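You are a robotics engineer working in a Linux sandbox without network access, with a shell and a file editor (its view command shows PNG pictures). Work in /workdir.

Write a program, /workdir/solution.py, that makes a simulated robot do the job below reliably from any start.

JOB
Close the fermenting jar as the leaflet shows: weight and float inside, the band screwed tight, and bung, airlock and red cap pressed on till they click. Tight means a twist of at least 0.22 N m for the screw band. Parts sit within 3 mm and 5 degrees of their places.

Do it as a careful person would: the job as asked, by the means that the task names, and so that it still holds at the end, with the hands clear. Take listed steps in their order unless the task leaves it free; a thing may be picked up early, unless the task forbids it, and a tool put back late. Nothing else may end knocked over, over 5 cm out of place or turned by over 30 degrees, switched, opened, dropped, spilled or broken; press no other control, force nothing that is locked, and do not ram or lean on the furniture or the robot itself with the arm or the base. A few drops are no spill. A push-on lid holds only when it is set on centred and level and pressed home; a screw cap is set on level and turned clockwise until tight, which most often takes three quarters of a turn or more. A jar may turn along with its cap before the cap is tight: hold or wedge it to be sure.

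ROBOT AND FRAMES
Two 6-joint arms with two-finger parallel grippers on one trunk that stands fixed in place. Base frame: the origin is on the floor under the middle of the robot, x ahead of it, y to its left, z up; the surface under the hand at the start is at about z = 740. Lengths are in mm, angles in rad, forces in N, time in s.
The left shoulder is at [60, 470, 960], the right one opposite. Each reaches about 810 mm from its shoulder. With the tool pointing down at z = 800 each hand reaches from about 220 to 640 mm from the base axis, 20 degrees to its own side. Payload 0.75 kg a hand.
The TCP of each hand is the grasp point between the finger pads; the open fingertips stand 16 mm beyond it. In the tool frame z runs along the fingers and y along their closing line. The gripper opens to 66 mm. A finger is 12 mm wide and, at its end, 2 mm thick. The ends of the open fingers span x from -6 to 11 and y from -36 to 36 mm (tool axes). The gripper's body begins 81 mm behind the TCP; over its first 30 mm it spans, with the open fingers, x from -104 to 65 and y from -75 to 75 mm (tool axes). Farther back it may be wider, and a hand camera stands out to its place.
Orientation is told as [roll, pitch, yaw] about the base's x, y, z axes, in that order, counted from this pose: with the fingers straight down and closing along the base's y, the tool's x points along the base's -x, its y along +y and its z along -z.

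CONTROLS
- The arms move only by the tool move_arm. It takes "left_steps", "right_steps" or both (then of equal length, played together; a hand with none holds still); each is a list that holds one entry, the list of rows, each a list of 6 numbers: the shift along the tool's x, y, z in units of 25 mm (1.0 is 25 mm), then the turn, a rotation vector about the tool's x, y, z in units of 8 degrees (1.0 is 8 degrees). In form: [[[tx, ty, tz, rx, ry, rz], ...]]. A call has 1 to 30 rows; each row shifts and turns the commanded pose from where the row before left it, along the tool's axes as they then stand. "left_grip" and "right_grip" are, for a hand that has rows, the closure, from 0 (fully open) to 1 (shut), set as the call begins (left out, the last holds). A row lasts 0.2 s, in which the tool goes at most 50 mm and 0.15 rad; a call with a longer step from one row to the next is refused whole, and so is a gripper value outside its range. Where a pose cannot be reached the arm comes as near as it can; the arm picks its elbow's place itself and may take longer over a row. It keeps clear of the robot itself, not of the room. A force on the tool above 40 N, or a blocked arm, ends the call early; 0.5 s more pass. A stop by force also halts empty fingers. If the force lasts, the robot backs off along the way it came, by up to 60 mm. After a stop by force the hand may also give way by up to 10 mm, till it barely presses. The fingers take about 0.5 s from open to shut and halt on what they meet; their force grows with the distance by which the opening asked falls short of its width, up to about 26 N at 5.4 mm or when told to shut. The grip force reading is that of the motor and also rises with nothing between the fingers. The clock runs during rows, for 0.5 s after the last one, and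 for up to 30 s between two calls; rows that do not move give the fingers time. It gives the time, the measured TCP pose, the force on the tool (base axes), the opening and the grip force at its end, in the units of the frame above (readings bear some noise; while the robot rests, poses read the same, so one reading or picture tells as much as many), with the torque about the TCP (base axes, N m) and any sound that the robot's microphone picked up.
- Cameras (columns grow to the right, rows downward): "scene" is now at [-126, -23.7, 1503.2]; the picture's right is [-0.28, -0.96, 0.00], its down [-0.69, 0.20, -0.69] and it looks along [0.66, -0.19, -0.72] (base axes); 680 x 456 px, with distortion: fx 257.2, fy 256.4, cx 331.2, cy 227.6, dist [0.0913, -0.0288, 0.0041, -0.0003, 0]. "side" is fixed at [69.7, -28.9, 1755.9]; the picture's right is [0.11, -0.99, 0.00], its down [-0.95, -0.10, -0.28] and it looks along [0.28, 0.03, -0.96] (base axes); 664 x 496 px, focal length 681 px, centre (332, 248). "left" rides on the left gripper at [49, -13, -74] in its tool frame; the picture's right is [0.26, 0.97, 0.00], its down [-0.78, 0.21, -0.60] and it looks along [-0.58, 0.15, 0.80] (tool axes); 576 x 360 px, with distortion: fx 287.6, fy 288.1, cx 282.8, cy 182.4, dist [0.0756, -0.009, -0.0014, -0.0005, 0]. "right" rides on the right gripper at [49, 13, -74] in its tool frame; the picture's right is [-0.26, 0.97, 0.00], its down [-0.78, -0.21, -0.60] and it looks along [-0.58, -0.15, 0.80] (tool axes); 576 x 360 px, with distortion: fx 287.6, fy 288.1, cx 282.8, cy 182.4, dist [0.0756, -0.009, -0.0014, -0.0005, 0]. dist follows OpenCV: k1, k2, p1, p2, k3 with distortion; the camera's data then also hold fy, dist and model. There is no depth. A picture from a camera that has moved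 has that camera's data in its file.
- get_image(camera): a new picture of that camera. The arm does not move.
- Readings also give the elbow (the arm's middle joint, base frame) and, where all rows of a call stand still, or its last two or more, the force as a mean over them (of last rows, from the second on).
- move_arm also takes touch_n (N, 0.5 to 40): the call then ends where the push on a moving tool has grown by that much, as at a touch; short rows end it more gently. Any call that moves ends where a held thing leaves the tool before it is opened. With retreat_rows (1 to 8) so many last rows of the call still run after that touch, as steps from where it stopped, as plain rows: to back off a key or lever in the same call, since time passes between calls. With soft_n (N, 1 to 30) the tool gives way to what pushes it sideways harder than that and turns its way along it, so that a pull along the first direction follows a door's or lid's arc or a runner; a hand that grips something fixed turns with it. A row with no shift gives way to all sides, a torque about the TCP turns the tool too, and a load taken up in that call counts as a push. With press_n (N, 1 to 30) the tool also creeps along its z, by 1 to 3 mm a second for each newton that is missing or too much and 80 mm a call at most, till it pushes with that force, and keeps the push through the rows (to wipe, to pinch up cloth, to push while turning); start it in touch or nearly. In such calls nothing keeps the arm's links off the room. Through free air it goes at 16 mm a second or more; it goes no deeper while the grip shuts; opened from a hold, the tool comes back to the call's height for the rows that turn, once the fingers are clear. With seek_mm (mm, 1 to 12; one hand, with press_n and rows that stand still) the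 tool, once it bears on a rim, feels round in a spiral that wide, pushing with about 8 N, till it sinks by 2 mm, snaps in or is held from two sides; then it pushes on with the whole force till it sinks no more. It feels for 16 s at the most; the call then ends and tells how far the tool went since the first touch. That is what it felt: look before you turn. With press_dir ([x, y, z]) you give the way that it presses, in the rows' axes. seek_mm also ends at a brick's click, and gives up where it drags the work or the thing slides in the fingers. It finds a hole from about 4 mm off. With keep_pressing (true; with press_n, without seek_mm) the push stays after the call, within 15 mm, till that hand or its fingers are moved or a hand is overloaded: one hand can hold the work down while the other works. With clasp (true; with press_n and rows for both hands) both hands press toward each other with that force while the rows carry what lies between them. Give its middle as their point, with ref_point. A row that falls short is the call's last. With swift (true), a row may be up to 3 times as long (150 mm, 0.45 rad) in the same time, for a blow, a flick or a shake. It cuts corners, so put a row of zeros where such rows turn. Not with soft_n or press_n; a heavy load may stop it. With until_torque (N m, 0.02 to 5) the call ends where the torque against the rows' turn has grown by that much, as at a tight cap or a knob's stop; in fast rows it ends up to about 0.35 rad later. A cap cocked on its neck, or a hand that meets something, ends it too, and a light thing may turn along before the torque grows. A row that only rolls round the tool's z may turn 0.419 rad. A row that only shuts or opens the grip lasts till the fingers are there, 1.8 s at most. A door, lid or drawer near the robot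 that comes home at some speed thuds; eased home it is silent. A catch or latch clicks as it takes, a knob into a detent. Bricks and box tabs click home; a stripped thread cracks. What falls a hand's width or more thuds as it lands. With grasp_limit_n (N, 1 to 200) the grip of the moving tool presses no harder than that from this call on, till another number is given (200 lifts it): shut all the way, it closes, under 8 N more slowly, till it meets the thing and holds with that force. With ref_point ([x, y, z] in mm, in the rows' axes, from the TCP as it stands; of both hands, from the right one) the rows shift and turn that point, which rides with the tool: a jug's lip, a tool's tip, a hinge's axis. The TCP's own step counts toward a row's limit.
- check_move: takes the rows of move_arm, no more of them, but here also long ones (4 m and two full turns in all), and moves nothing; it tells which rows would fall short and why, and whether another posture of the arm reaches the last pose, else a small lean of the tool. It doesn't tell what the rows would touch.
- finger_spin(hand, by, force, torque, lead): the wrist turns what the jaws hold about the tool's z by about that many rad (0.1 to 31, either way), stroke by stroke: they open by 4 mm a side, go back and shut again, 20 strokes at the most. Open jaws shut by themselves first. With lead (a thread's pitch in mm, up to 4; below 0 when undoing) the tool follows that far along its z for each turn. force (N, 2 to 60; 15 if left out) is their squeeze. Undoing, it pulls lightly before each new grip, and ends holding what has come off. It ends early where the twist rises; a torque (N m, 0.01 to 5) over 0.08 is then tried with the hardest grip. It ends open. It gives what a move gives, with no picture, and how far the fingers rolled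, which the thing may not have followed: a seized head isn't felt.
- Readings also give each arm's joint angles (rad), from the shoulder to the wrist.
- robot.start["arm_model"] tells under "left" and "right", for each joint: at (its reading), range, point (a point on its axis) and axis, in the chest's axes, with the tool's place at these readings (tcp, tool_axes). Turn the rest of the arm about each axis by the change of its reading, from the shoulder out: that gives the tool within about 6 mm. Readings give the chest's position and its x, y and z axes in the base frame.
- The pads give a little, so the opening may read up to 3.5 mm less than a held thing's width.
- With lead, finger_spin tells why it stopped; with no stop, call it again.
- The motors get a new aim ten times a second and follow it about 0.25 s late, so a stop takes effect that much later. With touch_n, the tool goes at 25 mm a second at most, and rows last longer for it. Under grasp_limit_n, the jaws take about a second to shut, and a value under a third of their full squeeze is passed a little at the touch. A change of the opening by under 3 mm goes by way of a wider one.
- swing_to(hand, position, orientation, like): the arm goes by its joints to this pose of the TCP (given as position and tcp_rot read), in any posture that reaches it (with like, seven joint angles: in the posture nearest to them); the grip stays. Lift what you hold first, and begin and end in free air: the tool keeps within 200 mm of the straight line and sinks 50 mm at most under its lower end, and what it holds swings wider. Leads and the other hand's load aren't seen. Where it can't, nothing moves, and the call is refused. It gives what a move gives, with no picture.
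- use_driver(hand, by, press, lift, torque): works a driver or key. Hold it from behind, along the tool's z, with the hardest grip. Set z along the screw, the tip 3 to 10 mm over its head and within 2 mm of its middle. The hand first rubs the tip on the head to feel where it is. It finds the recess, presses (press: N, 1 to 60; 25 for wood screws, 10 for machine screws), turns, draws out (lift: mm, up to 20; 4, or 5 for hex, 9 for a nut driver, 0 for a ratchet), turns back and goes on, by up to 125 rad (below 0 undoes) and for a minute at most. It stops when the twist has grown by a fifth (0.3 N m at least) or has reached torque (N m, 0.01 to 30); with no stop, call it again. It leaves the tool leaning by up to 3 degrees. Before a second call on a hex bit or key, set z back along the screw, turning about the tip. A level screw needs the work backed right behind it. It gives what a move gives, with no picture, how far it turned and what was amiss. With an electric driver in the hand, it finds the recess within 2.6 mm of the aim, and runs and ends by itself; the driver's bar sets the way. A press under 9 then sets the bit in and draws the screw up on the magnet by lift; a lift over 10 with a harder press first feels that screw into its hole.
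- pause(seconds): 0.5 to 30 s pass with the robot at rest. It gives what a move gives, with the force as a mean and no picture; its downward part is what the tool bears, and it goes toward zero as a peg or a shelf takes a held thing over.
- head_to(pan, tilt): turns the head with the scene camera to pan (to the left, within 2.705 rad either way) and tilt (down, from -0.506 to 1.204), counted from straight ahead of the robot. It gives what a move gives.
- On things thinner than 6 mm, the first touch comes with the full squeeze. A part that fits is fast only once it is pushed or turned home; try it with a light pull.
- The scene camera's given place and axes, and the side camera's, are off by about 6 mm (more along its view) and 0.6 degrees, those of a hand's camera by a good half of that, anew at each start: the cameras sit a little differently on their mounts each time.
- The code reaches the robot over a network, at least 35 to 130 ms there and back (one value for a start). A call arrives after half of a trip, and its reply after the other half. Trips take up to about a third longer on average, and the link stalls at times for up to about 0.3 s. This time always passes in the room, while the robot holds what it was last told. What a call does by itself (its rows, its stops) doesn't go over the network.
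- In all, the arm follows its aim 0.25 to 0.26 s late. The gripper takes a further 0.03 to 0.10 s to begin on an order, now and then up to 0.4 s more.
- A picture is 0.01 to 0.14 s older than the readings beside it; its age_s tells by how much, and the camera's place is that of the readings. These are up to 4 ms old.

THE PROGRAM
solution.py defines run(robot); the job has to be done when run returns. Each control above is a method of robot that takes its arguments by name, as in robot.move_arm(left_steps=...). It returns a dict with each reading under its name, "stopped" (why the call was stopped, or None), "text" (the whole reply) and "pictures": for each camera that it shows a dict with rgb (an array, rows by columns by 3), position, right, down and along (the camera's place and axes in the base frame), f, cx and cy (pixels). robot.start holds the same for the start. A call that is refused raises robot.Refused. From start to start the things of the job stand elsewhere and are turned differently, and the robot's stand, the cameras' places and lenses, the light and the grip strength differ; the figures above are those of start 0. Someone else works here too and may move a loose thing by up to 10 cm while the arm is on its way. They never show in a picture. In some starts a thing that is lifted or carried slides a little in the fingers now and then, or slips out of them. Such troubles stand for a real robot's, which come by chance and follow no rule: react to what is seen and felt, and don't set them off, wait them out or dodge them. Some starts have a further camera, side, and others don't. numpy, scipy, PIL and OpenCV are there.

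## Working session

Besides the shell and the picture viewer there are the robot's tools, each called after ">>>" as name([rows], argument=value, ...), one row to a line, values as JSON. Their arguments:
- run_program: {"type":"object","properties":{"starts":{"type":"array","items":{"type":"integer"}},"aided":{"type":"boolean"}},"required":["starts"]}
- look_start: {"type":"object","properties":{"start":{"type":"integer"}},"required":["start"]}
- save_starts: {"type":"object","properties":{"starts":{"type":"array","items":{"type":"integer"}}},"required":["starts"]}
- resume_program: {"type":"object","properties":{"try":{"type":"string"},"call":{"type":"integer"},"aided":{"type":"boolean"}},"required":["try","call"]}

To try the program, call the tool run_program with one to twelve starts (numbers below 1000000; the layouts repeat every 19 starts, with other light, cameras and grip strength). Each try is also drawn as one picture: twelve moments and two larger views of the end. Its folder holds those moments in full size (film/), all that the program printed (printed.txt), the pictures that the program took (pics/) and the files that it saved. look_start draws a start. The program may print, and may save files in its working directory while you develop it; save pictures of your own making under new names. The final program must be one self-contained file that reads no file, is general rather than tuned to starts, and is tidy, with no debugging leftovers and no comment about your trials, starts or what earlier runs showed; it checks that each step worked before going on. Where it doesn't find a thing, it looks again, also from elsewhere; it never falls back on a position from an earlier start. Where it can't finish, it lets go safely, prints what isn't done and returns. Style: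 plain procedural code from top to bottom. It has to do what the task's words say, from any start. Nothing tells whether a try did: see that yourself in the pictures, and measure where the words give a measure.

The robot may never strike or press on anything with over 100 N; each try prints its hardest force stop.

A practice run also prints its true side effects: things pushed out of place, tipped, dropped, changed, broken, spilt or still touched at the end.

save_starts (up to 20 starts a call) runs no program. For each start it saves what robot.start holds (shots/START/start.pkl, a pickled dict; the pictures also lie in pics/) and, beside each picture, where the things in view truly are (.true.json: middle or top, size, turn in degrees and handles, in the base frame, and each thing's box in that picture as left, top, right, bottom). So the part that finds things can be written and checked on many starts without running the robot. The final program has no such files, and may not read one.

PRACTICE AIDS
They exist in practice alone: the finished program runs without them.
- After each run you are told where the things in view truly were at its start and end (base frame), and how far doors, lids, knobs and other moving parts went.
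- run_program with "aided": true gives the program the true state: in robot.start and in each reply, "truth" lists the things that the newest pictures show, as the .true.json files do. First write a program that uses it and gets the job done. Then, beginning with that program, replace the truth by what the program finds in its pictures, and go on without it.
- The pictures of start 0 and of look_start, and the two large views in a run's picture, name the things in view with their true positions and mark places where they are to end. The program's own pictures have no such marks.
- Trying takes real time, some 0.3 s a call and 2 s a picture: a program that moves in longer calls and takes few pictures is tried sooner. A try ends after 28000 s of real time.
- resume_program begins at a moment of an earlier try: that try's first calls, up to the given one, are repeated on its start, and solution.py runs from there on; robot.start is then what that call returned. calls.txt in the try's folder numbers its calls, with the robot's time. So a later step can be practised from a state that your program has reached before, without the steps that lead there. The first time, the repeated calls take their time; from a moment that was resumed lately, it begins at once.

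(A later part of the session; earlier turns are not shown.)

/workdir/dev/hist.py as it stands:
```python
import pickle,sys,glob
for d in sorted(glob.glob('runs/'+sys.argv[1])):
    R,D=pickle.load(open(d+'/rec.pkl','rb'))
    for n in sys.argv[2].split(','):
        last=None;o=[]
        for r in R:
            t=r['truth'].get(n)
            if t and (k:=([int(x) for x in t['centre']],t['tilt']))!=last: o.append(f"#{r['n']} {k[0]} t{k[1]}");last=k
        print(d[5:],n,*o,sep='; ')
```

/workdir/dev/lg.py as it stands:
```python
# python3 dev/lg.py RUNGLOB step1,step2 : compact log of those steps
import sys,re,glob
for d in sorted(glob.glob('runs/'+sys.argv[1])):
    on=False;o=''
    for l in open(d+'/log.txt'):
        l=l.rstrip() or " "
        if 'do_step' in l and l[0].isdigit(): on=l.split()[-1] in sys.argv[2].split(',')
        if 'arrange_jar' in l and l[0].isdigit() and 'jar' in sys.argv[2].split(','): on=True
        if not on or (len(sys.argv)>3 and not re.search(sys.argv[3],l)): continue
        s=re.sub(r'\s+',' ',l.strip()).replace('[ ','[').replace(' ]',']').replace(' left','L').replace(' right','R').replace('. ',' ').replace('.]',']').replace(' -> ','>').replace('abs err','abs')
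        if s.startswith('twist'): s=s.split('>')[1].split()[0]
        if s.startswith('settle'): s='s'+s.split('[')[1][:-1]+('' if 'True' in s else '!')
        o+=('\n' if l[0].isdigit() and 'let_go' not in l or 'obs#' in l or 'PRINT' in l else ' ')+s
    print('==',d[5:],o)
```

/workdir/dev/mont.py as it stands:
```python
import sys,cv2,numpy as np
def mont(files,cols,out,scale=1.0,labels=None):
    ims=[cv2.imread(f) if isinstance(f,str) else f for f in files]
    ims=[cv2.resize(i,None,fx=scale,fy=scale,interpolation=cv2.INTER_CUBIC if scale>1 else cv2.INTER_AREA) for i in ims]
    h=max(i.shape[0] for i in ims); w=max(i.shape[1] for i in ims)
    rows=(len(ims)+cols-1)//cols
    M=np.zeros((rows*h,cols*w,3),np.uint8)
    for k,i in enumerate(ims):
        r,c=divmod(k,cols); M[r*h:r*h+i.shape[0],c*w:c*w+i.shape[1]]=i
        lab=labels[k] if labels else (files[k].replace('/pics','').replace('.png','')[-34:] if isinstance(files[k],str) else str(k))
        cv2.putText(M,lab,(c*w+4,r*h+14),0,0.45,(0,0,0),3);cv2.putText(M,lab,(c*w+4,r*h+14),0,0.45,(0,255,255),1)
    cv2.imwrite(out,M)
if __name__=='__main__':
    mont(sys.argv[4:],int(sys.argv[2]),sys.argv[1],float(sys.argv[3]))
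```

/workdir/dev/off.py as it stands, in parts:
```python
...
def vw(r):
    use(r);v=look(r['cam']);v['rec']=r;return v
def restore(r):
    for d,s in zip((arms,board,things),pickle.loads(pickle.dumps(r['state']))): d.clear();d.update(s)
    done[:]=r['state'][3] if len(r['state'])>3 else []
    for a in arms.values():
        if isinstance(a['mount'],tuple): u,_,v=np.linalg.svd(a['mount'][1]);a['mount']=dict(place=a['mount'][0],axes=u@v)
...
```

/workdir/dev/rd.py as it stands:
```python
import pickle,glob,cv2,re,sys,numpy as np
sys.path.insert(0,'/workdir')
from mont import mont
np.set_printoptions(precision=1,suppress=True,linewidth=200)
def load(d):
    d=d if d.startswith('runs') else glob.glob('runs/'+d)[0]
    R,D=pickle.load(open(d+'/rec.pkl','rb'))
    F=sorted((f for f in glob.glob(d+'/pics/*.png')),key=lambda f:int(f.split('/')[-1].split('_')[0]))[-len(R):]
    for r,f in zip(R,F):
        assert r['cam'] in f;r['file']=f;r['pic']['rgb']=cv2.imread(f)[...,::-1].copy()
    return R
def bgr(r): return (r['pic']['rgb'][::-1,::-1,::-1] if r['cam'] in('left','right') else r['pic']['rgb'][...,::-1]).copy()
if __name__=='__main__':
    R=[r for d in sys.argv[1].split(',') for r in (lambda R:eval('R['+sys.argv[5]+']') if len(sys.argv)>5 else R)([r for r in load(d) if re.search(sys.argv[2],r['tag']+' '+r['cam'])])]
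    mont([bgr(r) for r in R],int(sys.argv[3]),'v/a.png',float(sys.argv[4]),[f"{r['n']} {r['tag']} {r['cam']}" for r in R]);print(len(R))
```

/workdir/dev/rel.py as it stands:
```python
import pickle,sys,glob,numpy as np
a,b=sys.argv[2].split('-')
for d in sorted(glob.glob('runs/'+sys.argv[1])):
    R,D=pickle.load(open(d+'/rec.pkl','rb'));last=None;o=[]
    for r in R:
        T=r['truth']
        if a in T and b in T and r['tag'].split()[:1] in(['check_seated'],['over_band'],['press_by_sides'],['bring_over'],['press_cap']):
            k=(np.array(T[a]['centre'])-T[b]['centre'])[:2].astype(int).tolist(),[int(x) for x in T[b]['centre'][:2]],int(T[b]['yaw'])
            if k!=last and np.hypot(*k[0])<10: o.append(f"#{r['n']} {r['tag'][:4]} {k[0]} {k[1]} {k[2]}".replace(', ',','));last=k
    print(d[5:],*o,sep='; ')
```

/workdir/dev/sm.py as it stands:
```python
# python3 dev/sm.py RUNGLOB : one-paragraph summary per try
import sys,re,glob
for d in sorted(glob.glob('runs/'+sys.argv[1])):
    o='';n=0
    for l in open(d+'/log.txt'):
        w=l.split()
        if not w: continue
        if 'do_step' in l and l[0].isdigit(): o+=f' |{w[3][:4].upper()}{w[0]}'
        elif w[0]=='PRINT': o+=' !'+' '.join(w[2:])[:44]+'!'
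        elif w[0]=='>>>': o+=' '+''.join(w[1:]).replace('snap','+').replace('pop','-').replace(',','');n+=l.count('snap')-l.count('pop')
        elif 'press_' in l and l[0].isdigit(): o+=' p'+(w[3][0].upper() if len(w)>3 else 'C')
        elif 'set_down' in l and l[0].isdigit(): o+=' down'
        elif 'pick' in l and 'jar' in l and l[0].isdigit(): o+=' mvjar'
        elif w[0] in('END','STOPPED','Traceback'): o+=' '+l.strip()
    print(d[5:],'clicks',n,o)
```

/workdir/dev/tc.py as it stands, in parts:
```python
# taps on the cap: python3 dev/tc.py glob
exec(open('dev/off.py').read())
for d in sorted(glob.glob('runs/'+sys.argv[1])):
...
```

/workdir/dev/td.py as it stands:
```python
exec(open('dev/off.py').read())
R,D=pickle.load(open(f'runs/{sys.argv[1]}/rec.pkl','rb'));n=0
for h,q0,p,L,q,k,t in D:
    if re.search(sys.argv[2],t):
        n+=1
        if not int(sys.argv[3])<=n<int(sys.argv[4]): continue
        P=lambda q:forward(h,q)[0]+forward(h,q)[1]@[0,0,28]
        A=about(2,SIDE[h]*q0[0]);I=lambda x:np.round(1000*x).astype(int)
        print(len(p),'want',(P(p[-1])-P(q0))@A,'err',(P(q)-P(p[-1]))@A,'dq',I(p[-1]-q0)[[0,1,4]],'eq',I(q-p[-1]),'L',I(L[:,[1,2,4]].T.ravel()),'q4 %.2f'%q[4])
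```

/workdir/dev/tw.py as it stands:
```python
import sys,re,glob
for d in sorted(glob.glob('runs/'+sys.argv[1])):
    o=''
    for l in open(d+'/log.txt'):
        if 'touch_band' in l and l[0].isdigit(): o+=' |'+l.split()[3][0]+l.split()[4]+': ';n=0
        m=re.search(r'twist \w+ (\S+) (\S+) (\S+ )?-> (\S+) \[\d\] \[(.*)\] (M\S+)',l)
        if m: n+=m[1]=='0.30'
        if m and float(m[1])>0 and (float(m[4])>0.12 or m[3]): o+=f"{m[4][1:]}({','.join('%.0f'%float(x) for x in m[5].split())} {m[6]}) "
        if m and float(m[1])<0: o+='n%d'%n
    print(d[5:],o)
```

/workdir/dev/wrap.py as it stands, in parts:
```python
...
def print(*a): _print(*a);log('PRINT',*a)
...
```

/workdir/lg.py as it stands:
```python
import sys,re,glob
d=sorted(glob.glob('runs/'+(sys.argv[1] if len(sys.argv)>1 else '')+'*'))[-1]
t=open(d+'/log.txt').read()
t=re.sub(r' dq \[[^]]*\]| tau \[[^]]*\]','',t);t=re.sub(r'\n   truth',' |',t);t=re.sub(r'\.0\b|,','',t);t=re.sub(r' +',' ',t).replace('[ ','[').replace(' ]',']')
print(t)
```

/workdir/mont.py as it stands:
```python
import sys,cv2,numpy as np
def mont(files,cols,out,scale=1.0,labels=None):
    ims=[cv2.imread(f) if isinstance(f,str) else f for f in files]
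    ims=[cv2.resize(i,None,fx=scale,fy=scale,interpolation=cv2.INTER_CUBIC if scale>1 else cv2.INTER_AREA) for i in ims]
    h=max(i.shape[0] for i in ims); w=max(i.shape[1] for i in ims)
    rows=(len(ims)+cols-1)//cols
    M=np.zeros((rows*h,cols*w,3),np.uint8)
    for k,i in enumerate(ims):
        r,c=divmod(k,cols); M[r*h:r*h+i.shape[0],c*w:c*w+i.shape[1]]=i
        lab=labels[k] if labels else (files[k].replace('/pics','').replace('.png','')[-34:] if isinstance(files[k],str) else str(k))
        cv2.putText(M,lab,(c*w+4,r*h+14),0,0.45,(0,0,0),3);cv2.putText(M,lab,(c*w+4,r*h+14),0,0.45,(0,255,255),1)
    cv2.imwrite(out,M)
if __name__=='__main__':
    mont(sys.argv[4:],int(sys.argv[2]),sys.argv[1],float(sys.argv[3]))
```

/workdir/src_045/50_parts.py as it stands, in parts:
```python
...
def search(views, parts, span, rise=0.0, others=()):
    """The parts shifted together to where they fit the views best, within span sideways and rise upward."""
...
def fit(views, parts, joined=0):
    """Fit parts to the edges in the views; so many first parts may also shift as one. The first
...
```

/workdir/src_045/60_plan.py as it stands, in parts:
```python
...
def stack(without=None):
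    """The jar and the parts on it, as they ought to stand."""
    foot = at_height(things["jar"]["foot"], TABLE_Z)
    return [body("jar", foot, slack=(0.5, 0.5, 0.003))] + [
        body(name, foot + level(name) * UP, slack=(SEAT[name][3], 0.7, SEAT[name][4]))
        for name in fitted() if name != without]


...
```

```bash
cd /workdir; python3 dev/sm.py '046*' | sed "s/|CALI0 |JAR'[0-9]*//"; python3 dev/tw.py '046*' | cut -c1-620
```

```text
046_start192 clicks 3   mvjar |WEIG92 |LID152 |BAND199 !the band is not where it should be! |BAND246 |SCRE287 |BUNG404 + |AIRL447 + |FLOA506 |CAP559 pC + END 638 real 879
046_start194 clicks 3   mvjar |WEIG91 |LID136 |BAND172 |SCRE217 |BUNG337 + |AIRL383 + |FLOA443 |CAP493 pC + END 555 real 779
046_start199 clicks 3   |WEIG52 |LID115 |BAND152 |SCRE195 STOPPED stopped in row 3 (left hand): the force on the tool passed its limit at 40 N (the readings are from after the stop); the commanded pose is now the measured one !the left arm was stopped at the band! |SCRE354 |BUNG505 + |AIRL548 + |FLOA600 |CAP654 pC + END 723 real 1067
046_start200 clicks 3   mvjar |WEIG94 |LID174 |BAND207 |SCRE248 |BUNG454 + |AIRL508 + |FLOA563 |CAP621 pC + END 689 real 943
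046_start201 clicks 3   mvjar |WEIG101 !the weight does not sit in its place! |WEIG160 |LID220 |BAND255 |SCRE302 |BUNG409 + |AIRL457 + |FLOA515 |CAP572 pC + END 675 real 960
046_start202 clicks 3   |WEIG50 |LID131 |BAND175 !the band is not where it should be! |BAND213 |SCRE295 |BUNG406 !the bung is not where it should be! |BUNG432 + |AIRL496 + - pB + |FLOA578 |CAP627 pC + END 700 real 1000
046_start203 clicks 3   mvjar |WEIG102 |LID165 |BAND209 |SCRE257 |BUNG369 + |AIRL406 + |FLOA459 |CAP512 !the cap is not where it should be! |CAP538 pC + END 608 real 836
046_start204 clicks 3   mvjar |WEIG94 |LID153 |BAND190 |SCRE232 |BUNG373 + |AIRL418 +- pB + |FLOA494 - pB + |CAP569 pC + END 649 real 906
046_start205 clicks 3   !the jar is not where it should be! mvjar |JAR'120 |WEIG120 |LID176 |BAND220 |SCRE266 |BUNG380 + |AIRL415 +- pB + |FLOA510 |CAP563 pC + END 637 real 937
046_start206 clicks 3   mvjar |WEIG100 |LID157 |BAND194 |SCRE245 |BUNG436 + |AIRL472 +- pB + |FLOA556 |CAP609 !the cap is not where it should be! |CAP636 pC + END 707 real 973
046_start207 clicks 1   mvjar |WEIG92 |LID145 |BAND188 |SCRE225 |BUNG330 STOPPED stopped in row 4 (right hand): the force on the tool passed its limit at 40 N (the readings are from after the stop); the commanded pose is now the measured one !the right arm was stopped on its way! |BUNG350 !the bung is not where it should be! |BUNG384 down + |AIRL474 !the airlock is not where it should be! |AIRL499 !the airlock is not where it should be! |AIRL548 !the airlock is not where it should be! |AIRL592 !the airlock is not where it should be! |AIRL635 !the airlock is not where it should be! !done: airlock, float, cap! END 668 real 915
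046_start208 clicks 3   mvjar |WEIG96 |LID164 |BAND215 |SCRE258 STOPPED stopped in row 3 (left hand): the force on the tool passed its limit at 40 N (the readings are from after the stop); the commanded pose is now the measured one !the left arm was stopped at the band! |SCRE415 |BUNG572 + |AIRL622 + |FLOA694 !the float is not where it should be! |FLOA721 |CAP771 pC + END 842 real 1155
046_start192  |l-2.90: n17 |l-2.90: .17(1,1,21 M0.03) .39(0,1,31 M-0.06) .46(-6,8,27 M-0.17) n11
046_start194  |l-2.90: n17 |l-2.90: .13(0,-2,24 M0.26) .34(2,-2,23 M-0.01) .62(2,-2,32 M0.06) .60(1,-1,31 M-0.04) n10
046_start199  |l-2.90: n17 |l-2.90: .16(-6,9,18 M-0.49) .29(-2,2,31 M-0.66) .28(0,-1,32 M-0.66) .22(-10,17,26 M-0.99) .18(8,-8,36 M0.13) .23(-12,19,26 M-1.00) .15(7,-6,36 M0.74) .24(-11,20,25 M-0.94) n11 |l-1.60: .14(0,2,19 M0.35) .20(-7,12,22 M1.05) .25(4,-4,28 M0.46)  |l-2.90: .18(5,-4,23 M0.14) .27(-11,17,24 M0.65) .26(-7,14,26 M0.85) .25(11,-9,35 M-0.13) .21(-10,18,24 M0.96) .06(13,-11,35 M-0.85) .22(-10,18,24 M1.05) .25(8,-6,32 M0.56) n1 |l-2.90: .21(-2,6,20 M0.59) .28(3,-2,32 M0.48) .23(7,-6,35 M0.58) .31(4,-0,33 M0.19) .19(-11,20,25 M0.96) .08(13,-12,37 M-0.94) .21(-10,18,24 M1.07) .23(12,-10,34 M0.44) n1 
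046_start200  |l-2.90: .13(2,-5,24 M0.28) .14(-3,3,20 M0.31) .10(0,-0,30 M0.17) .13(3,-5,30 M-0.03) .11(6,-9,34 M-1.03) .07(-6,9,24 M0.72) .09(6,-10,34 M-1.08) .04(-6,8,28 M0.95) .11(-0,-0,32 M0.03) n7 |l-2.90: .13(1,-3,24 M0.35) .13(-7,9,18 M-0.04) .13(-0,0,22 M-0.38) .13(-5,6,19 M-0.21) n17 |l-1.60: .24(3,-3,18 M0.23) .28(7,-9,32 M0.24) .30(-3,5,23 M0.75) .42(8,-11,32 M-0.63) .26(-4,5,24 M0.91) .16(6,-10,33 M-1.11) .27(-3,6,23 M0.95) .31(9,-11,30 M0.19) n2 |l-0.60: .36(4,-4,22 M-0.11) .51(-1,0,30 M0.05) .60(5,-6,33 M-0.32) n1
046_start201  |l-2.90: n17 |l-2.90: .33(2,-3,24 M-0.27) .57(3,-6,31 M-0.21) .45(0,-1,31 M-0.38) n10
046_start202  |l-2.90: n17 |l-2.90: .29(-7,8,17 M-0.37) .48(-1,1,29 M-0.26) .49(1,1,29 M-0.18) n11
046_start203  |l-2.90: n17 |l-2.90: .21(-3,4,16 M-0.09) .50(-1,0,28 M-0.02) .35(-2,3,28 M-0.52) n10
046_start204  |l-2.90: .14(1,-0,20 M-0.30) .07(-4,7,28 M-0.61) .10(-5,6,27 M-0.68) .09(-7,10,25 M-0.81) .14(4,-5,33 M-0.16) .08(-6,10,25 M-0.82) .12(3,-4,34 M0.19) .07(-8,12,25 M-0.91) n10 |l-2.90: .15(-0,2,20 M-0.33) .09(0,-3,30 M-0.63) .11(-2,2,28 M-0.50) .09(-4,4,28 M-0.93) .12(2,-4,31 M-0.15) .06(-7,10,25 M-0.91) .10(4,-6,34 M0.51) .10(-6,9,24 M-0.85) n10 |l-1.60: .14(1,0,22 M0.20) .12(1,-2,31 M0.06) .20(2,-5,34 M-0.10) .36(2,-5,35 M-0.68) .30(-4,7,25 M0.85) .30(2,-5,36 M-0.91) .21(-6,10,26 M1.07) .41(-1,-1,31 M-0.25) n3
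046_start205  |l-2.90: n17 |l-2.90: .21(2,-3,21 M0.04) .36(-6,4,26 M-0.37) .45(3,-5,31 M-0.16) n10
046_start206  |l-2.90: n17 |l-2.90: .22(2,-2,22 M-0.31) .31(2,-3,32 M-0.43) .33(1,-1,33 M-0.36) .14(-10,14,26 M-0.94) .23(4,-2,34 M0.02) .13(-10,14,26 M-0.96) .25(6,-3,37 M0.23) .13(-10,14,26 M-0.94) n11 |l-1.60: .14(0,2,17 M0.33) .22(-5,6,24 M0.54) .23(4,-1,29 M0.58) .41(12,-11,31 M-0.31) .25(-4,6,22 M1.01) .06(12,-11,33 M-1.01) .30(-4,7,23 M1.07) .24(12,-11,32 M0.53) n1 |l-0.60: .31(5,-6,21 M0.06) .44(5,-7,31 M-0.13) .50(4,-6,32 M-0.15) n1
046_start207  |l-2.90: n17 |l-2.90: .17(-2,0,21 M-0.37) .35(1,-2,31 M-0.59) .41(0,-2,30 M-0.58) n10
046_start208  |l-2.90: n17 |l-2.90: .21(2,-2,20 M-0.26) .22(-9,13,25 M-0.31) .41(5,-5,34 M-0.27) .32(-6,9,30 M-0.75) .22(6,-6,35 M0.50) .28(-9,15,29 M-0.78) .07(7,-7,36 M1.05) .28(-13,18,24 M-0.82) n10 |l-1.60: .15(-6,10,15 M0.98)  |l-2.90: .15(-11,15,17 M0.48) .26(-2,5,30 M0.32) .26(-2,4,30 M0.38) .21(10,-9,35 M-0.18) .22(-12,19,25 M0.93) .25(10,-8,34 M-0.36) .22(-11,18,26 M0.95) .23(13,-11,34 M0.40) n1 |l-2.90: .18(-2,6,19 M0.41) .24(-4,8,29 M0.57) .27(7,-6,33 M0.33) .42(7,-5,31 M-0.17) .19(-11,17,23 M0.94) .20(12,-8,36 M-1.07) .21(-10,17,25 M0.95) .27(12,-8,32 M0.29) n1 |l-1.60: .13(5,-3,21 M0.30) .19(11,-10,1
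```

```bash
cd /workdir && python3 dev/lg.py '046_start207' bung,airlock | cut -c1-420 | sed 's/ja[0-9]* we[0-9]* li[0-9]* ba[0-9]* //' | head -34
```

```text
== 046_start207 
330 #222 do_step bung
330 #222 inspectR bung 0.50 -0.00 saw [436.5 63.8 739.2] ax [-0.0, -0.0, 1.0] m 0.63 c 0.00 mid [436.5 63.8 751.2] TRUE [439.0, 58.0, 752.0] t0
338 #226 pickR bung 0.50 -0.00 STOPPED stopped in row 4 (right hand): the force on the tool passed its limit at 40 N (the readings are from after the stop); the commanded pose is now the measured one
PRINT Trouble: theR arm was stopped on its way
342 #229 take_stock
350 #232 survey ()
350 #232 arrange_jar best_place>([342.5 124 738.8] None None) [0]
350 #232 do_step bung
350 #232 inspectR bung 0.50 -0.00 saw [436.5 63.9 739.3] ax [-0.0, -0.0, 1.0] m 0.65 c 0.00 mid [436.5 63.9 751.3] TRUE [439.0, 58.0, 752.0] t0
356 #235 pickR bung 0.50 -0.00 s1 lowerR>-3.70 [2] [2.1 3.3 -3.2] gripR 0 200>0.00 [1] gripR 40>40.10 [1]
PRINT Trouble: the bung is not where it should be
367 #242 take_stock
374 #244 survey () find bung [515.5 88.4 751.6] ax [0.31, -0.95, -0.0] m 0.74 c 0.51 mid [519.3 77 751.6] TRUE [519.0, 70.0, 751.0] t90
384 #249 arrange_jar best_place>([342.5 124 738.8] None None) [0]
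384 #249 do_step bung
384 #249 inspectL bung 0.40 0.58 saw [515.1 87.6 752.4] ax [0.29, -0.96, -0.0] m 0.47 c 0.00 mid [518.6 76.1 752.4] TRUE [519.0, 70.0, 751.0] t90
391 #252 pickL bung 0.40 0.58 s1 lowerL>0.63 [4] [7.3 -6.9 -0.4] gripL 0 200>22.20 [1]
403 #260 set_downL lowerL>2.01 [9] [-7.4 5.3 5.2] 424 #272 let_goL gripL 40>40.30 [1]
429 #274 inspectL bung 0.60 2.87 saw [418.7 256 752.6] ax [-0.94, 0.33, -0.0] m 0.80 c 0.00 mid [407.4 260 752.6] TRUE [408.0, 257.0, 751.0] t90
432 #276 pickL bung 0.60 2.87 s1 lowerL>-0.66 [4] [-2.8 2.9 1] gripL 0 200>22.00 [1]
444 #284 insertL bung
444 #284 bring_overL bung
obs#289 bu65 bung-lid [-23.1 29.8 46] tilt [0.5 -0.1] TRUE [-22 29 46] tilt 0 abs [-0.3 3.2 -0.4] s1 s1
obs#294 bu68 bung-lid [0.7 -0.6 22.9] tilt [-1.2 1.6] TRUE [2 -1 22] tilt 2 abs [-0.6 3.6 -0.4] s4 lowerL>-0.27 [3] [1 -0.2 -3.5] lowerL>-0.70 [1] [0.8 -0.6 -1.8] >>> snap lowerL>9.80 [1] [-0.1 -2.1 -1] 471 #303 let_goL gripL 40>39.70 [1]
474 #305 do_step airlock
474 #305 inspectR airlock 0.80 -0.00
PRINT Trouble: the airlock is not where it should be
482 #309 take_stock
489 #311 survey () find airlock [407.9 89.1 755.9] ax [0.09, 1.0, -0.0] m 0.48 c 0.33 mid [411.2 127 755.8] TRUE [412.0, 122.0, 756.0] t90
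499 #316 arrange_jar best_place>([341.3 123.6 739.3] None None) [0]
499 #316 do_step airlock
499 #316 inspectL airlock -0.30 -2.23 saw [408.2 87.9 757.2] ax [0.1, 1.0, -0.0] m 0.80 c 0.00 mid [412 125.8 757.2] TRUE [412.0, 122.0, 756.0] t90
509 #319 pickL airlock -0.30 -2.23 s5 lowerL>26.60 [4] [-2.2 2.9 12.4] gripL 50>49.80 [1]
```

```bash
cd /workdir && for r in runs/04[56]*; do echo "$r: $(grep 'float-airlock' $r/log.txt | tail -2 | sed -E 's/.*(fl[0-9]+).*float-airlock/\1/; s/abs.*//' | tr -s ' ' | tr '\n' '|')"; done; python3 dev/rel.py '046*' weight-jar | sed -E 's/\[[0-9]+,[0-9]{2,3}\] //g' | cut -c1-220
```

```text
runs/045_start0: fl83 [ 1.3 -0.2 80.2] tilt [-0.5 2.2] TRUE [ 2. -1. 79.] tilt 1 |fl91 [-0.3 -1.1 30. ] tilt [ 0.2 -0.1] TRUE [ 0. -1. 29.] tilt 0 |
runs/045_start1: fl88 [ 1.1 -0.3 81.5] tilt [-0.3 -0.2] TRUE [ 1. 1. 80.] tilt 2 |fl75 [-1.5 -0.4 29.5] tilt [ 0.4 -0.1] TRUE [-2. 0. 29.] tilt 0 |
runs/045_start3: fl81 [ 1.1 0.6 80. ] tilt [-0.3 -0.4] TRUE [ 1. 0. 79.] tilt 0 |fl83 [ 0.5 -1. 29.7] tilt [0. 0.1] TRUE [ 1. -1. 29.] tilt 0 |
runs/045_start5: fl87 [ 0.8 -0.6 78.5] tilt [-0.5 -1.4] TRUE [ 1. 0. 77.] tilt 2 |fl91 [ 0.2 -1.4 29.6] tilt [0.1 0. ] TRUE [ 0. -2. 29.] tilt 0 |
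runs/045_start6: fl88 [-1. -0.3 79.1] tilt [-0.7 -0.3] TRUE [-1. 1. 79.] tilt 1 |fl87 [-0.7 -0.4 29.2] tilt [-0.1 0. ] TRUE [-1. 0. 29.] tilt 0 |
runs/045_start8: fl87 [-0.4 0.5 78.7] tilt [-0.4 0.5] TRUE [ 0. 0. 78.] tilt 1 |fl90 [ 0.1 -0.7 29.7] tilt [0.2 0.2] TRUE [ 1. 0. 29.] tilt 0 |
runs/046_start192: fl88 [ 0.3 -0. 80.3] tilt [-0.5 0.7] TRUE [ 0. 0. 80.] tilt 1 |fl93 [-0. -1.5 29.6] tilt [-0.4 -0.1] TRUE [ 0. -2. 29.] tilt 0 |
runs/046_start194: fl89 [-0.6 -0.9 79.7] tilt [-0.8 -0.1] TRUE [-1. -1. 78.] tilt 1 |fl89 [-0.8 0.3 29.7] tilt [-0.1 -0. ] TRUE [-1. 0. 29.] tilt 0 |
runs/046_start199: fl88 [ 0.7 -0.1 80.4] tilt [-0.8 -0.7] TRUE [ 0. -1. 79.] tilt 1 |fl88 [ 0.3 1.4 29.8] tilt [0.1 0.1] TRUE [ 1. 2. 29.] tilt 0 |
runs/046_start200: fl80 [-0.3 -0.9 80.7] tilt [-0. -0.6] TRUE [ 0. 1. 80.] tilt 1 |fl91 [ 0. 0.6 29.6] tilt [-0.3 -0.2] TRUE [ 0. 0. 29.] tilt 0 |
runs/046_start201: fl79 [ 0.4 0.2 78. ] tilt [-0.1 -0.8] TRUE [ 1. 1. 77.] tilt 1 |fl87 [ 0.2 1.8 30.3] tilt [ 0.2 -0.1] TRUE [ 1. 2. 29.] tilt 0 |
runs/046_start202: fl89 [-0.4 -0.2 79. ] tilt [-1.5 0.4] TRUE [-1. -1. 78.] tilt 1 |fl90 [-0.4 0.1 29.5] tilt [-0.1 0. ] TRUE [-1. -1. 29.] tilt 0 |
runs/046_start203: fl84 [-1.3 0.2 81.3] tilt [-1.3 1.5] TRUE [-2. 1. 80.] tilt 2 |fl89 [-0.7 0.5 29.7] tilt [ 0. -0.1] TRUE [-1. 1. 29.] tilt 0 |
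runs/046_start204: fl80 [-1.1 1.3 30. ] tilt [-0. -0.1] TRUE [-2. 1. 29.] tilt 0 |fl78 [-0.6 2.1 28.9] tilt [0.5 1.5] TRUE [-2. 1. 29.] tilt 0 |
runs/046_start205: fl84 [ 1.2 0.7 79.9] tilt [-0.7 0.3] TRUE [ 1. 0. 79.] tilt 1 |fl90 [-0.4 0.1 29.7] tilt [0.1 0. ] TRUE [-1. -1. 29.] tilt 0 |
runs/046_start206: fl82 [-0.2 0.5 79.5] tilt [-0.9 1. ] TRUE [-1. 0. 79.] tilt 1 |fl91 [ 0.2 -1.9 29.4] tilt [-0.2 -0.1] TRUE [ 0. -3. 29.] tilt 0 |
runs/046_start207: 
runs/046_start208: fl87 [-0. -1.2 79. ] tilt [-0.3 -0.3] TRUE [ 0. -2. 78.] tilt 0 |fl93 [-0.7 0.4 29.9] tilt [-0.2 0.1] TRUE [-1. -1. 29.] tilt 0 |
046_start192; #110 brin [0,0] -65; #275 brin [0,0] -73; #308 brin [-2,-1] -74
046_start194; #99 brin [0,1] 25; #244 brin [0,0] 17; #284 brin [2,-1] 17
046_start199; #83 brin [0,0] -113; #361 brin [1,0] 129; #430 brin [1,0] 128
046_start200; #122 brin [-1,2] -106; #152 brin [-1,1] -106; #332 brin [0,2] -122; #447 brin [-1,1] -122
046_start201; #154 brin [0,-1] -158; #290 brin [0,0] -168; #328 brin [0,0] -167
046_start202; #100 brin [1,0] 105; #302 brin [1,1] 86; #341 brin [0,1] 86; #369 pres [0,0] 86
046_start203; #122 brin [1,0] 62; #262 brin [0,0] 58
046_start204; #113 brin [0,1] 84; #279 brin [1,1] 80
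046_start205; #121 brin [0,0] 111; #157 brin [-1,0] 111; #260 brin [0,1] 105
046_start206; #104 brin [0,0] -132; #140 brin [1,0] -132; #304 brin [0,-1] -179; #384 brin [0,0] -179
046_start207; #106 brin [0,0] -118; #288 brin [0,0] -122
046_start208; #117 brin [0,1] -149; #400 brin [2,-2] 99
```

```bash
cd /workdir && python3 dev/rd.py 046_start207 'inspect.*(bung|airlock)' 3 0.9 0:6; python3 dev/lg.py '046_start20[2456]' airlock,float | sed -E 's/ja[0-9]* we[0-9]* li[0-9]* ba[0-9]* //; s/abs \[[^]]*\]//' | grep -E "pop|==" | cut -c1-400
```

```text
6
== 046_start202 
obs#349 bu73 ai75 airlock-bung [-1.1 -0.8 28.3] tilt [-1 -1.7] TRUE [-1 -2 27] tilt 2  s5 lowerR>-0.50 [2] [4.4 5.1 0] lowerR>-0.85 [2] [-3.9 -5.9 -2.8] >>> snap lowerR>9.91 [2] [0.1 0.5 -0.6] 539 #360 let_goR >>> pop gripR 50>49.80 [1]
== 046_start204 
obs#325 bu71 ai56 airlock-bung [-0.3 0.9 28.7] tilt [1.1 -1] TRUE [-2 0 28] tilt 2  s6 lowerR>0.09 [3] [2.3 6.4 1.7] lowerR>-1.06 [1] [0.8 2 -2.4] >>> snap, pop lowerR>9.77 [3] [2.8 4.9 0.8] 468 #338 let_goR gripR 50>50.20 [1]
obs#375 bu77 ai64 fl90 float-airlock [1.5 -0.4 79.6] tilt [-0.6 -1] TRUE [1 -1 78] tilt 2  s5 lowerR>-1.67 [2] [-0.6 -0.3 -1.7] lowerR>0.63 [3] [-0.6 -1 -0.7] 537 #385 let_goR >>> pop gripR 40>39.80 [1]
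== 046_start205 
obs#302 bu67 ai75 airlock-bung [0.8 -0.5 29.9] tilt [-0.5 -0.8] TRUE [0 0 28] tilt 1  s4 lowerR>0.56 [4] [-2.7 -4.9 -2.9] lowerR>0.80 [1] [-1.4 -2.6 -2.7] >>> snap, pop lowerR>9.68 [13] [3.6 5.4 1.5] 481 #324 let_goR gripR 50>49.80 [1]
== 046_start206 
obs#345 bu56 ai76 airlock-bung [-0 -0.5 27.3] tilt [-0.5 -0.7] TRUE [-1 0 27] tilt 1  s0 lowerR>0.26 [3] [0.6 0.8 -1.5] lowerR>-1.90 [1] [6 9.1 0.9] >>> snap, pop lowerR>10.28 [1] [6.9 11.5 2.5] 522 #350 let_goR gripR 50>50.40 [1]
```

View /workdir/v/a.png

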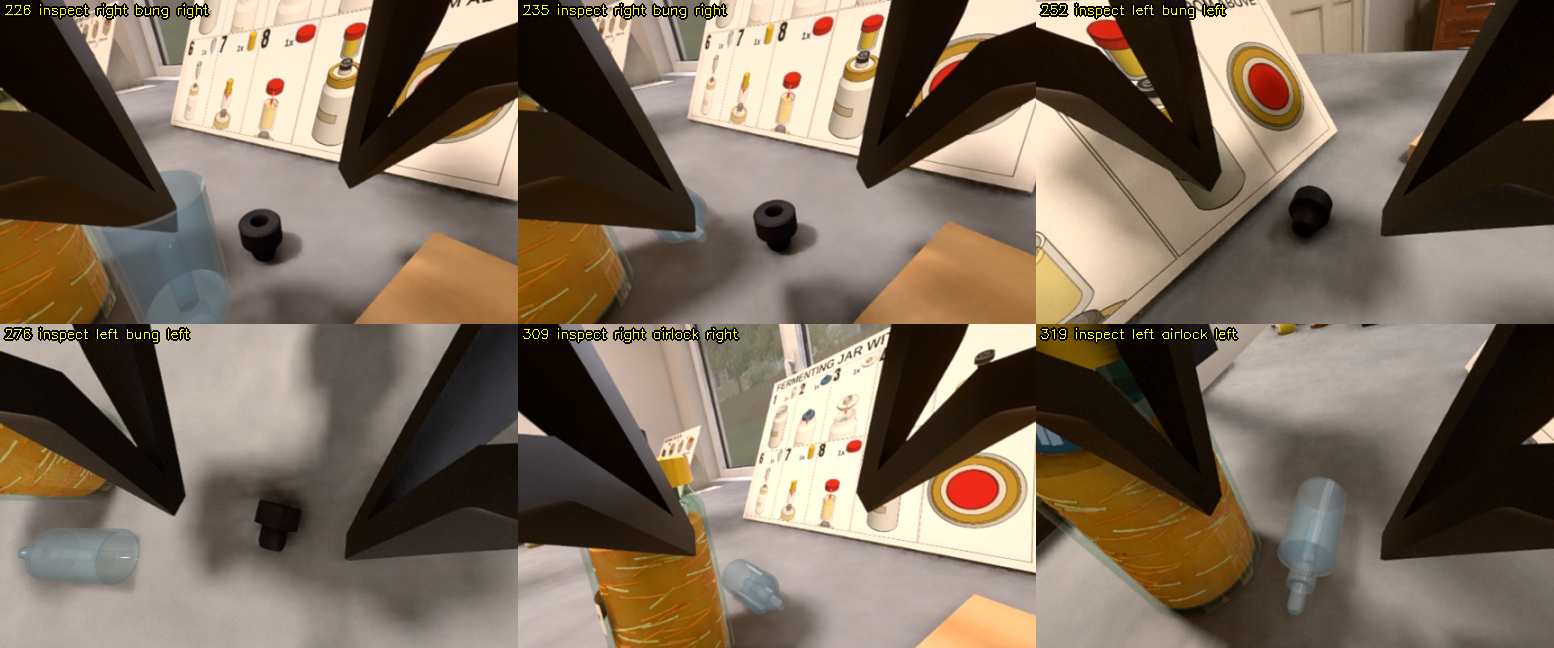

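```bash
cd /workdir && cat > dev/wd.py <<'E'
# weight offset over time
exec(open('dev/off.py').read())
for run in sys.argv[1:]:
    R=load_run(run);o=''
    for a,b in zip(R,R[1:]):
        if b['n']==a['n']+1 and a['cam']!=b['cam'] and 'scene' not in (a['cam'],b['cam']) and 'weight' in a['state'][3] and not a['tag'].startswith('insert'):
            restore(a);V=[vw(a),vw(b)];K=stack();K[1]['slack']=(3,1,.02);P=fit(V,search(V,K,16,4),len(K));P=fit(V,P,len(K));T=b['truth']
            o+=f"\n {a['n']} {a['tag'][:4]} {a['tag'].split()[-1]} {(P[1]['foot']-P[0]['foot'])[:2]} m{P[1]['match']:.2f} T{np.subtract(T['weight']['centre'],T['jar']['centre'])[:2]} {T['jar']['centre'][:2]}"
    print(run,o)
E
python3 dev/wd.py 046_start192 046_start194
```

```text
046_start192 
 110 brin lid [-0.   0.2] m0.76 T[0. 0.] [418.0, 66.0]
 128 is_s lid [-0.2  0.7] m0.65 T[0. 0.] [418.0, 66.0]
 168 brin band [-0.   0.5] m0.77 T[0. 0.] [418.0, 66.0]
 185 is_s band [-0.1  0.8] m0.58 T[0. 0.] [418.0, 67.0]
 190 touc left [0.6 2.6] m0.84 T[0. 0.] [418.0, 67.0]
 231 touc left [1.6 3.4] m0.78 T[0. 0.] [419.0, 67.0]
 261 is_s band [-0.5 -0.3] m0.80 T[0. 0.] [422.0, 67.0]
 275 brin bung [ 0.3 -0.8] m0.76 T[0. 0.] [422.0, 67.0]
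 308 brin airlock [0.4 1.4] m0.80 T[-2. -1.] [422.0, 67.0]
 347 brin float [-0.3  0.8] m0.76 T[-2. -1.] [422.0, 67.0]
 366 is_s float [-0.3  0.9] m0.76 T[-2. -1.] [422.0, 67.0]
 381 brin cap [-1.3 -2.2] m0.71 T[-2. -1.] [422.0, 67.0]
 407 is_s cap [-1.8 -1.5] m0.75 T[-2. -1.] [422.0, 67.0]
 411 pres press_cap [-0.3  0.8] m0.76 T[-2. -1.] [422.0, 67.0]
046_start194 
 99 brin lid [-1.1  1. ] m0.57 T[0. 1.] [311.0, 59.0]
 115 is_s lid [-0.3  0.6] m0.62 T[0. 1.] [311.0, 59.0]
 132 brin band [ 0.3 -0.8] m0.61 T[0. 1.] [311.0, 59.0]
 150 is_s band [ 0.1 -1.4] m0.51 T[0. 0.] [311.0, 60.0]
 155 touc left [0.8 2.2] m0.76 T[0. 0.] [311.0, 60.0]
 195 touc left [1.4 2.9] m0.67 T[0. 0.] [312.0, 60.0]
 230 is_s band [-0.3  0.1] m0.81 T[0. 0.] [314.0, 60.0]
 244 brin bung [-0.3  0.2] m0.82 T[0. 0.] [314.0, 60.0]
 284 brin airlock [ 2.2 -2.1] m0.74 T[ 2. -1.] [314.0, 60.0]
 327 brin float [ 2.4 -2.1] m0.74 T[ 2. -1.] [314.0, 60.0]
 350 is_s float [ 2.1 -1.9] m0.74 T[ 2. -1.] [314.0, 60.0]
 363 brin cap [ 2.2 -2. ] m0.71 T[ 2. -1.] [314.0, 60.0]
 380 is_s cap [ 2.1 -1.9] m0.71 T[ 2. -1.] [314.0, 60.0]
 384 pres press_cap [-9.1  0.4] m0.36 T[ 2. -1.] [314.0, 60.0]
```

```bash
cd /workdir && python3 dev/lg.py '046*' bung | sed -E 's/ja[0-9]* we[0-9]* li[0-9]* ba[0-9]* //; s/abs \[[^]]*\]//' | grep -E "snap|==" | cut -c1-300; python3 dev/td.py 046_start194 'bung' 12 40 | cut -c1-170; python3 dev/hist.py 046_start194 jar;  python3 dev/hist.py 046_start194 weight; python3 dev/hist.py 046_start194 lid
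```

```text
== 046_start192 
obs#280 bu65 bung-lid [-0.1 -0.4 22.5] tilt [-0.4 -0.5] TRUE [-1 0 23] tilt 1  s2 lowerR>-1.11 [2] [-6.9 -8.2 -3] lowerR>-1.45 [1] [7.7 11.1 -0.4] >>> snap lowerR>10.32 [4] [6.1 9.2 3] 443 #289 let_goR gripR 40>40.00 [1]
== 046_start194 
obs#250 bu66 bung-lid [-0.6 -1.2 21.9] tilt [-0.8 -1.4] TRUE [-1 -1 22] tilt 2  s5 lowerR>-1.49 [4] [-1.9 -4.2 -2.3] lowerR>-1.57 [1] [-3.9 -6.3 -2.3] >>> snap lowerR>10.52 [4] [-3.7 -6.4 -0.2] 380 #264 let_goR gripR 40>40.30 [1]
== 046_start199 
obs#367 bu61 bung-lid [-0.1 -0.1 21.7] tilt [-1 -0.8] TRUE [0 0 21] tilt 1  s0 lowerR>-2.54 [6] [-2.7 -4 -2.4] lowerR>0.46 [0] [-2.7 -4 -2.4] >>> snap lowerR>8.29 [4] [-3 -4.2 -0.5] 544 #377 let_goR gripR 40>40.00 [1]
== 046_start200 
obs#339 bu63 bung-lid [0.3 -0 22.2] tilt [-0.3 -0.6] TRUE [0 1 22] tilt 1  s0 lowerR>-0.92 [7] [-5.5 -9.3 -3.2] lowerR>0.06 [2] [4.2 9.8 -0.5] >>> snap lowerR>9.09 [3] [8.1 15.1 2.8] 504 #351 let_goR gripR 40>39.80 [1]
== 046_start201 
obs#296 bu66 bung-lid [-0.4 -0.3 21.7] tilt [-0.7 -1.1] TRUE [0 -1 21] tilt 2  s0 lowerR>-0.39 [6] [0.6 -0.9 -1] lowerR>0.21 [3] [1.6 3.9 -1.2] >>> snap lowerR>8.96 [4] [-0.9 -3.4 -2.4] 454 #309 let_goR gripR 40>40.30 [1]
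== 046_start202 
obs#308 bu68 bung-lid [-0.3 -0.5 22.3] tilt [-1.3 -1.5] TRUE [-1 -1 22] tilt 2  s8! lowerR>-1.51 [2] [2.1 4.6 -4.9] lowerR>0.16 [1] [-0.2 -1.8 -1.8] >>> snap lowerR>8.43 [5] [-3.1 -5.5 -0.7] 492 #324 let_goR gripR 40>39.50 [1]
== 046_start203 
obs#269 bu55 bung-lid [-0.3 0.7 21.5] tilt [-0.7 0.9] TRUE [0 1 21] tilt 2  s0 lowerL>0.42 [2] [-0.6 0.8 -2.4] lowerL>0.01 [1] [1.5 -1.5 -0.4] >>> snap lowerL>9.10 [2] [1.6 -2 1.4] 402 #274 let_goL gripL 40>40.00 [1]
== 046_start204 
obs#285 bu61 bung-lid [0.5 -0.8 22.5] tilt [-0.5 -1.1] TRUE [0 -1 23] tilt 1  s5 lowerR>-2.03 [3] [1.7 2 -0.7] lowerR>0.49 [1] [3.3 6 0.7] >>> snap lowerR>8.47 [3] [-1.9 -5.4 0.4] 415 #297 let_goR gripR 40>39.80 [1]
== 046_start205 
obs#266 bu65 bung-lid [-0.4 -1 23.1] tilt [-1 1.1] TRUE [-1 -2 23] tilt 1  s2 lowerL>-2.24 [2] [-0.2 0.6 -3.6] lowerL>0.76 [0] [-0.2 0.6 -3.6] >>> snap lowerL>7.70 [3] [-0.1 -0.1 1.9] 412 #273 let_goL gripL 40>40.20 [1]
== 046_start206 
obs#310 bu59 bung-lid [-0.3 0.3 21.9] tilt [-0.6 -1.1] TRUE [0 1 22] tilt 2  s0 lowerR>-0.22 [2] [-3.1 -3.9 -1.7] lowerR>-1.47 [1] [-2.8 -5.5 -2.8] >>> snap lowerR>10.60 [1] [-5.3 -9.8 -2.7] 468 #314 let_goR gripR 40>40.00 [1]
== 046_start207 
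obs#294 bu68 bung-lid [0.7 -0.6 22.9] tilt [-1.2 1.6] TRUE [2 -1 22] tilt 2  s4 lowerL>-0.27 [3] [1 -0.2 -3.5] lowerL>-0.70 [1] [0.8 -0.6 -1.8] >>> snap lowerL>9.80 [1] [-0.1 -2.1 -1] 471 #303 let_goL gripL 40>39.70 [1]
== 046_start208 
obs#407 bu72 bung-lid [0 -0.3 21.2] tilt [-1.3 1.8] TRUE [0 -1 21] tilt 2  s4 lowerL>-0.02 [3] [-1.8 1.5 -0.2] lowerL>-1.62 [1] [-2.2 4 -3.4] >>> snap lowerL>10.85 [4] [-5 4.8 1] 618 #419 let_goL gripL 40>40.00 [1]
1 want [ 0.9 -0.4 -6.6] err [-0.5 -0.6 -0.9] dq [-2 13 -9] eq [-1  0  4 -1 -3 -6] L [ 4  6 -8  2 -1 -1] q4 0.74
1 want [ 0.5  0.7 -4.1] err [-0.2 -0.   0.7] dq [ 1  8 -5] eq [ 1 -3  3 -4 -2  3] L [  4   6 -10   0   0  -1] q4 0.73
1 want [ 1.   0.1 -0.9] err [-0.8  0.1 -3.6] dq [-1  3 -6] eq [ 1  6  0 -3  2  1] L [  5   8 -11  -1   1   0] q4 0.73
1 want [0.8 0.  3.6] err [ 0.8  0.1 -0.5] dq [-1 -6 -2] eq [ 1  3 -2 -3 -1  1] L [  4   4 -11  -1   0  -1] q4 0.73
1 want [-0.8 -0.1  0.5] err [-0.8  0.  -0.9] dq [-1 -2  5] eq [ 1  1  1 -3  3 -2] L [  2   4 -10   0   1   0] q4 0.74
1 want [ 0.8 -0.   0.9] err [1.1 0.2 1.4] dq [-1 -1 -4] eq [ 0  0 -3 -1 -2  3] L [  2   3 -10   0   0  -2] q4 0.73
1 want [-1.1 -0.4 -1.4] err [-0.1  0.3  0.6] dq [-1  1  5] eq [ 1 -1  1 -3  0  3] L [ 2  4 -9  1  1 -1] q4 0.74
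1 want [ 0.1 -0.3 -3.6] err [ 0.   0.5 -0.1] dq [-1  6 -3] eq [ 0  1 -2  3  3 -4] L [ 2  4 -9  1  1 -1] q4 0.74
1 want [-0.  -0.5 -3.5] err [-0.1 -0.2  1.2] dq [ 0  6 -2] eq [-1 -2 -2  3  4 -2] L [ 2  4 -9  1  1 -1] q4 0.74
1 want [ 0.1  0.  -3.5] err [-0.3 -0.2  2. ] dq [ 1  6 -3] eq [-1 -4  0  1  3 -4] L [ 2  4 -9  1  1 -1] q4 0.74
1 want [ 0.3  0.4 -2.3] err [-0.2 -0.1 -1.5] dq [ 1  4 -3] eq [ 0  3 -1 -1  1 -2] L [ 2  4 -9  1  1 -1] q4 0.74
1 want [ 0.2 -0.  -1.5] err [ 0.1  0.2 -1.6] dq [ 0  3 -2] eq [-1  3 -1  3  0 -6] L [ 2  4 -9  1  1 -1] q4 0.73
1 want [ 0.  -0.  -2.5] err [0.5 0.3 1.8] dq [ 1  5 -2] eq [ 0 -2 -1  1  0  0] L [ 2  4 -9  1  1 -1] q4 0.73
1 want [-0.3  0.  -2.4] err [ 0.4 -0.   2.3] dq [0 4 0] eq [-1 -3 -2  3  2 -6] L [ 2  4 -9  1  1 -1] q4 0.73
1 want [-0.5 -0.1 -3.7] err [ 0.4 -0.   3.9] dq [1 6 0] eq [ 0 -5 -3  1  5 -7] L [ 2  4 -9  1  1 -1] q4 0.74
1 want [-0.5 -0.1 -5. ] err [ 1.5 -0.2  4.2] dq [ 0  9 -1] eq [ 1 -4 -6 -3  4 -2] L [ 2  4 -9  1  1 -1] q4 0.74
046_start194; jar; #4 [337, 65, 807] t0; #55 [311, 59, 807] t0; #150 [311, 60, 807] t0; #195 [312, 60, 807] t0; #230 [314, 60, 807] t0
046_start194; weight; #4 [311, -224, 771] t0; #66 [291, 30, 919] t0; #71 [311, 57, 891] t2; #86 [311, 60, 852] t0; #195 [312, 60, 852] t0; #230 [314, 60, 852] t0; #270 [316, 59, 852] t0
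046_start194; lid; #4 [390, -212, 767] t0; #99 [293, 28, 913] t0; #104 [312, 59, 888] t1; #115 [311, 60, 878] t0; #150 [312, 60, 878] t0; #230 [314, 60, 878] t0
```

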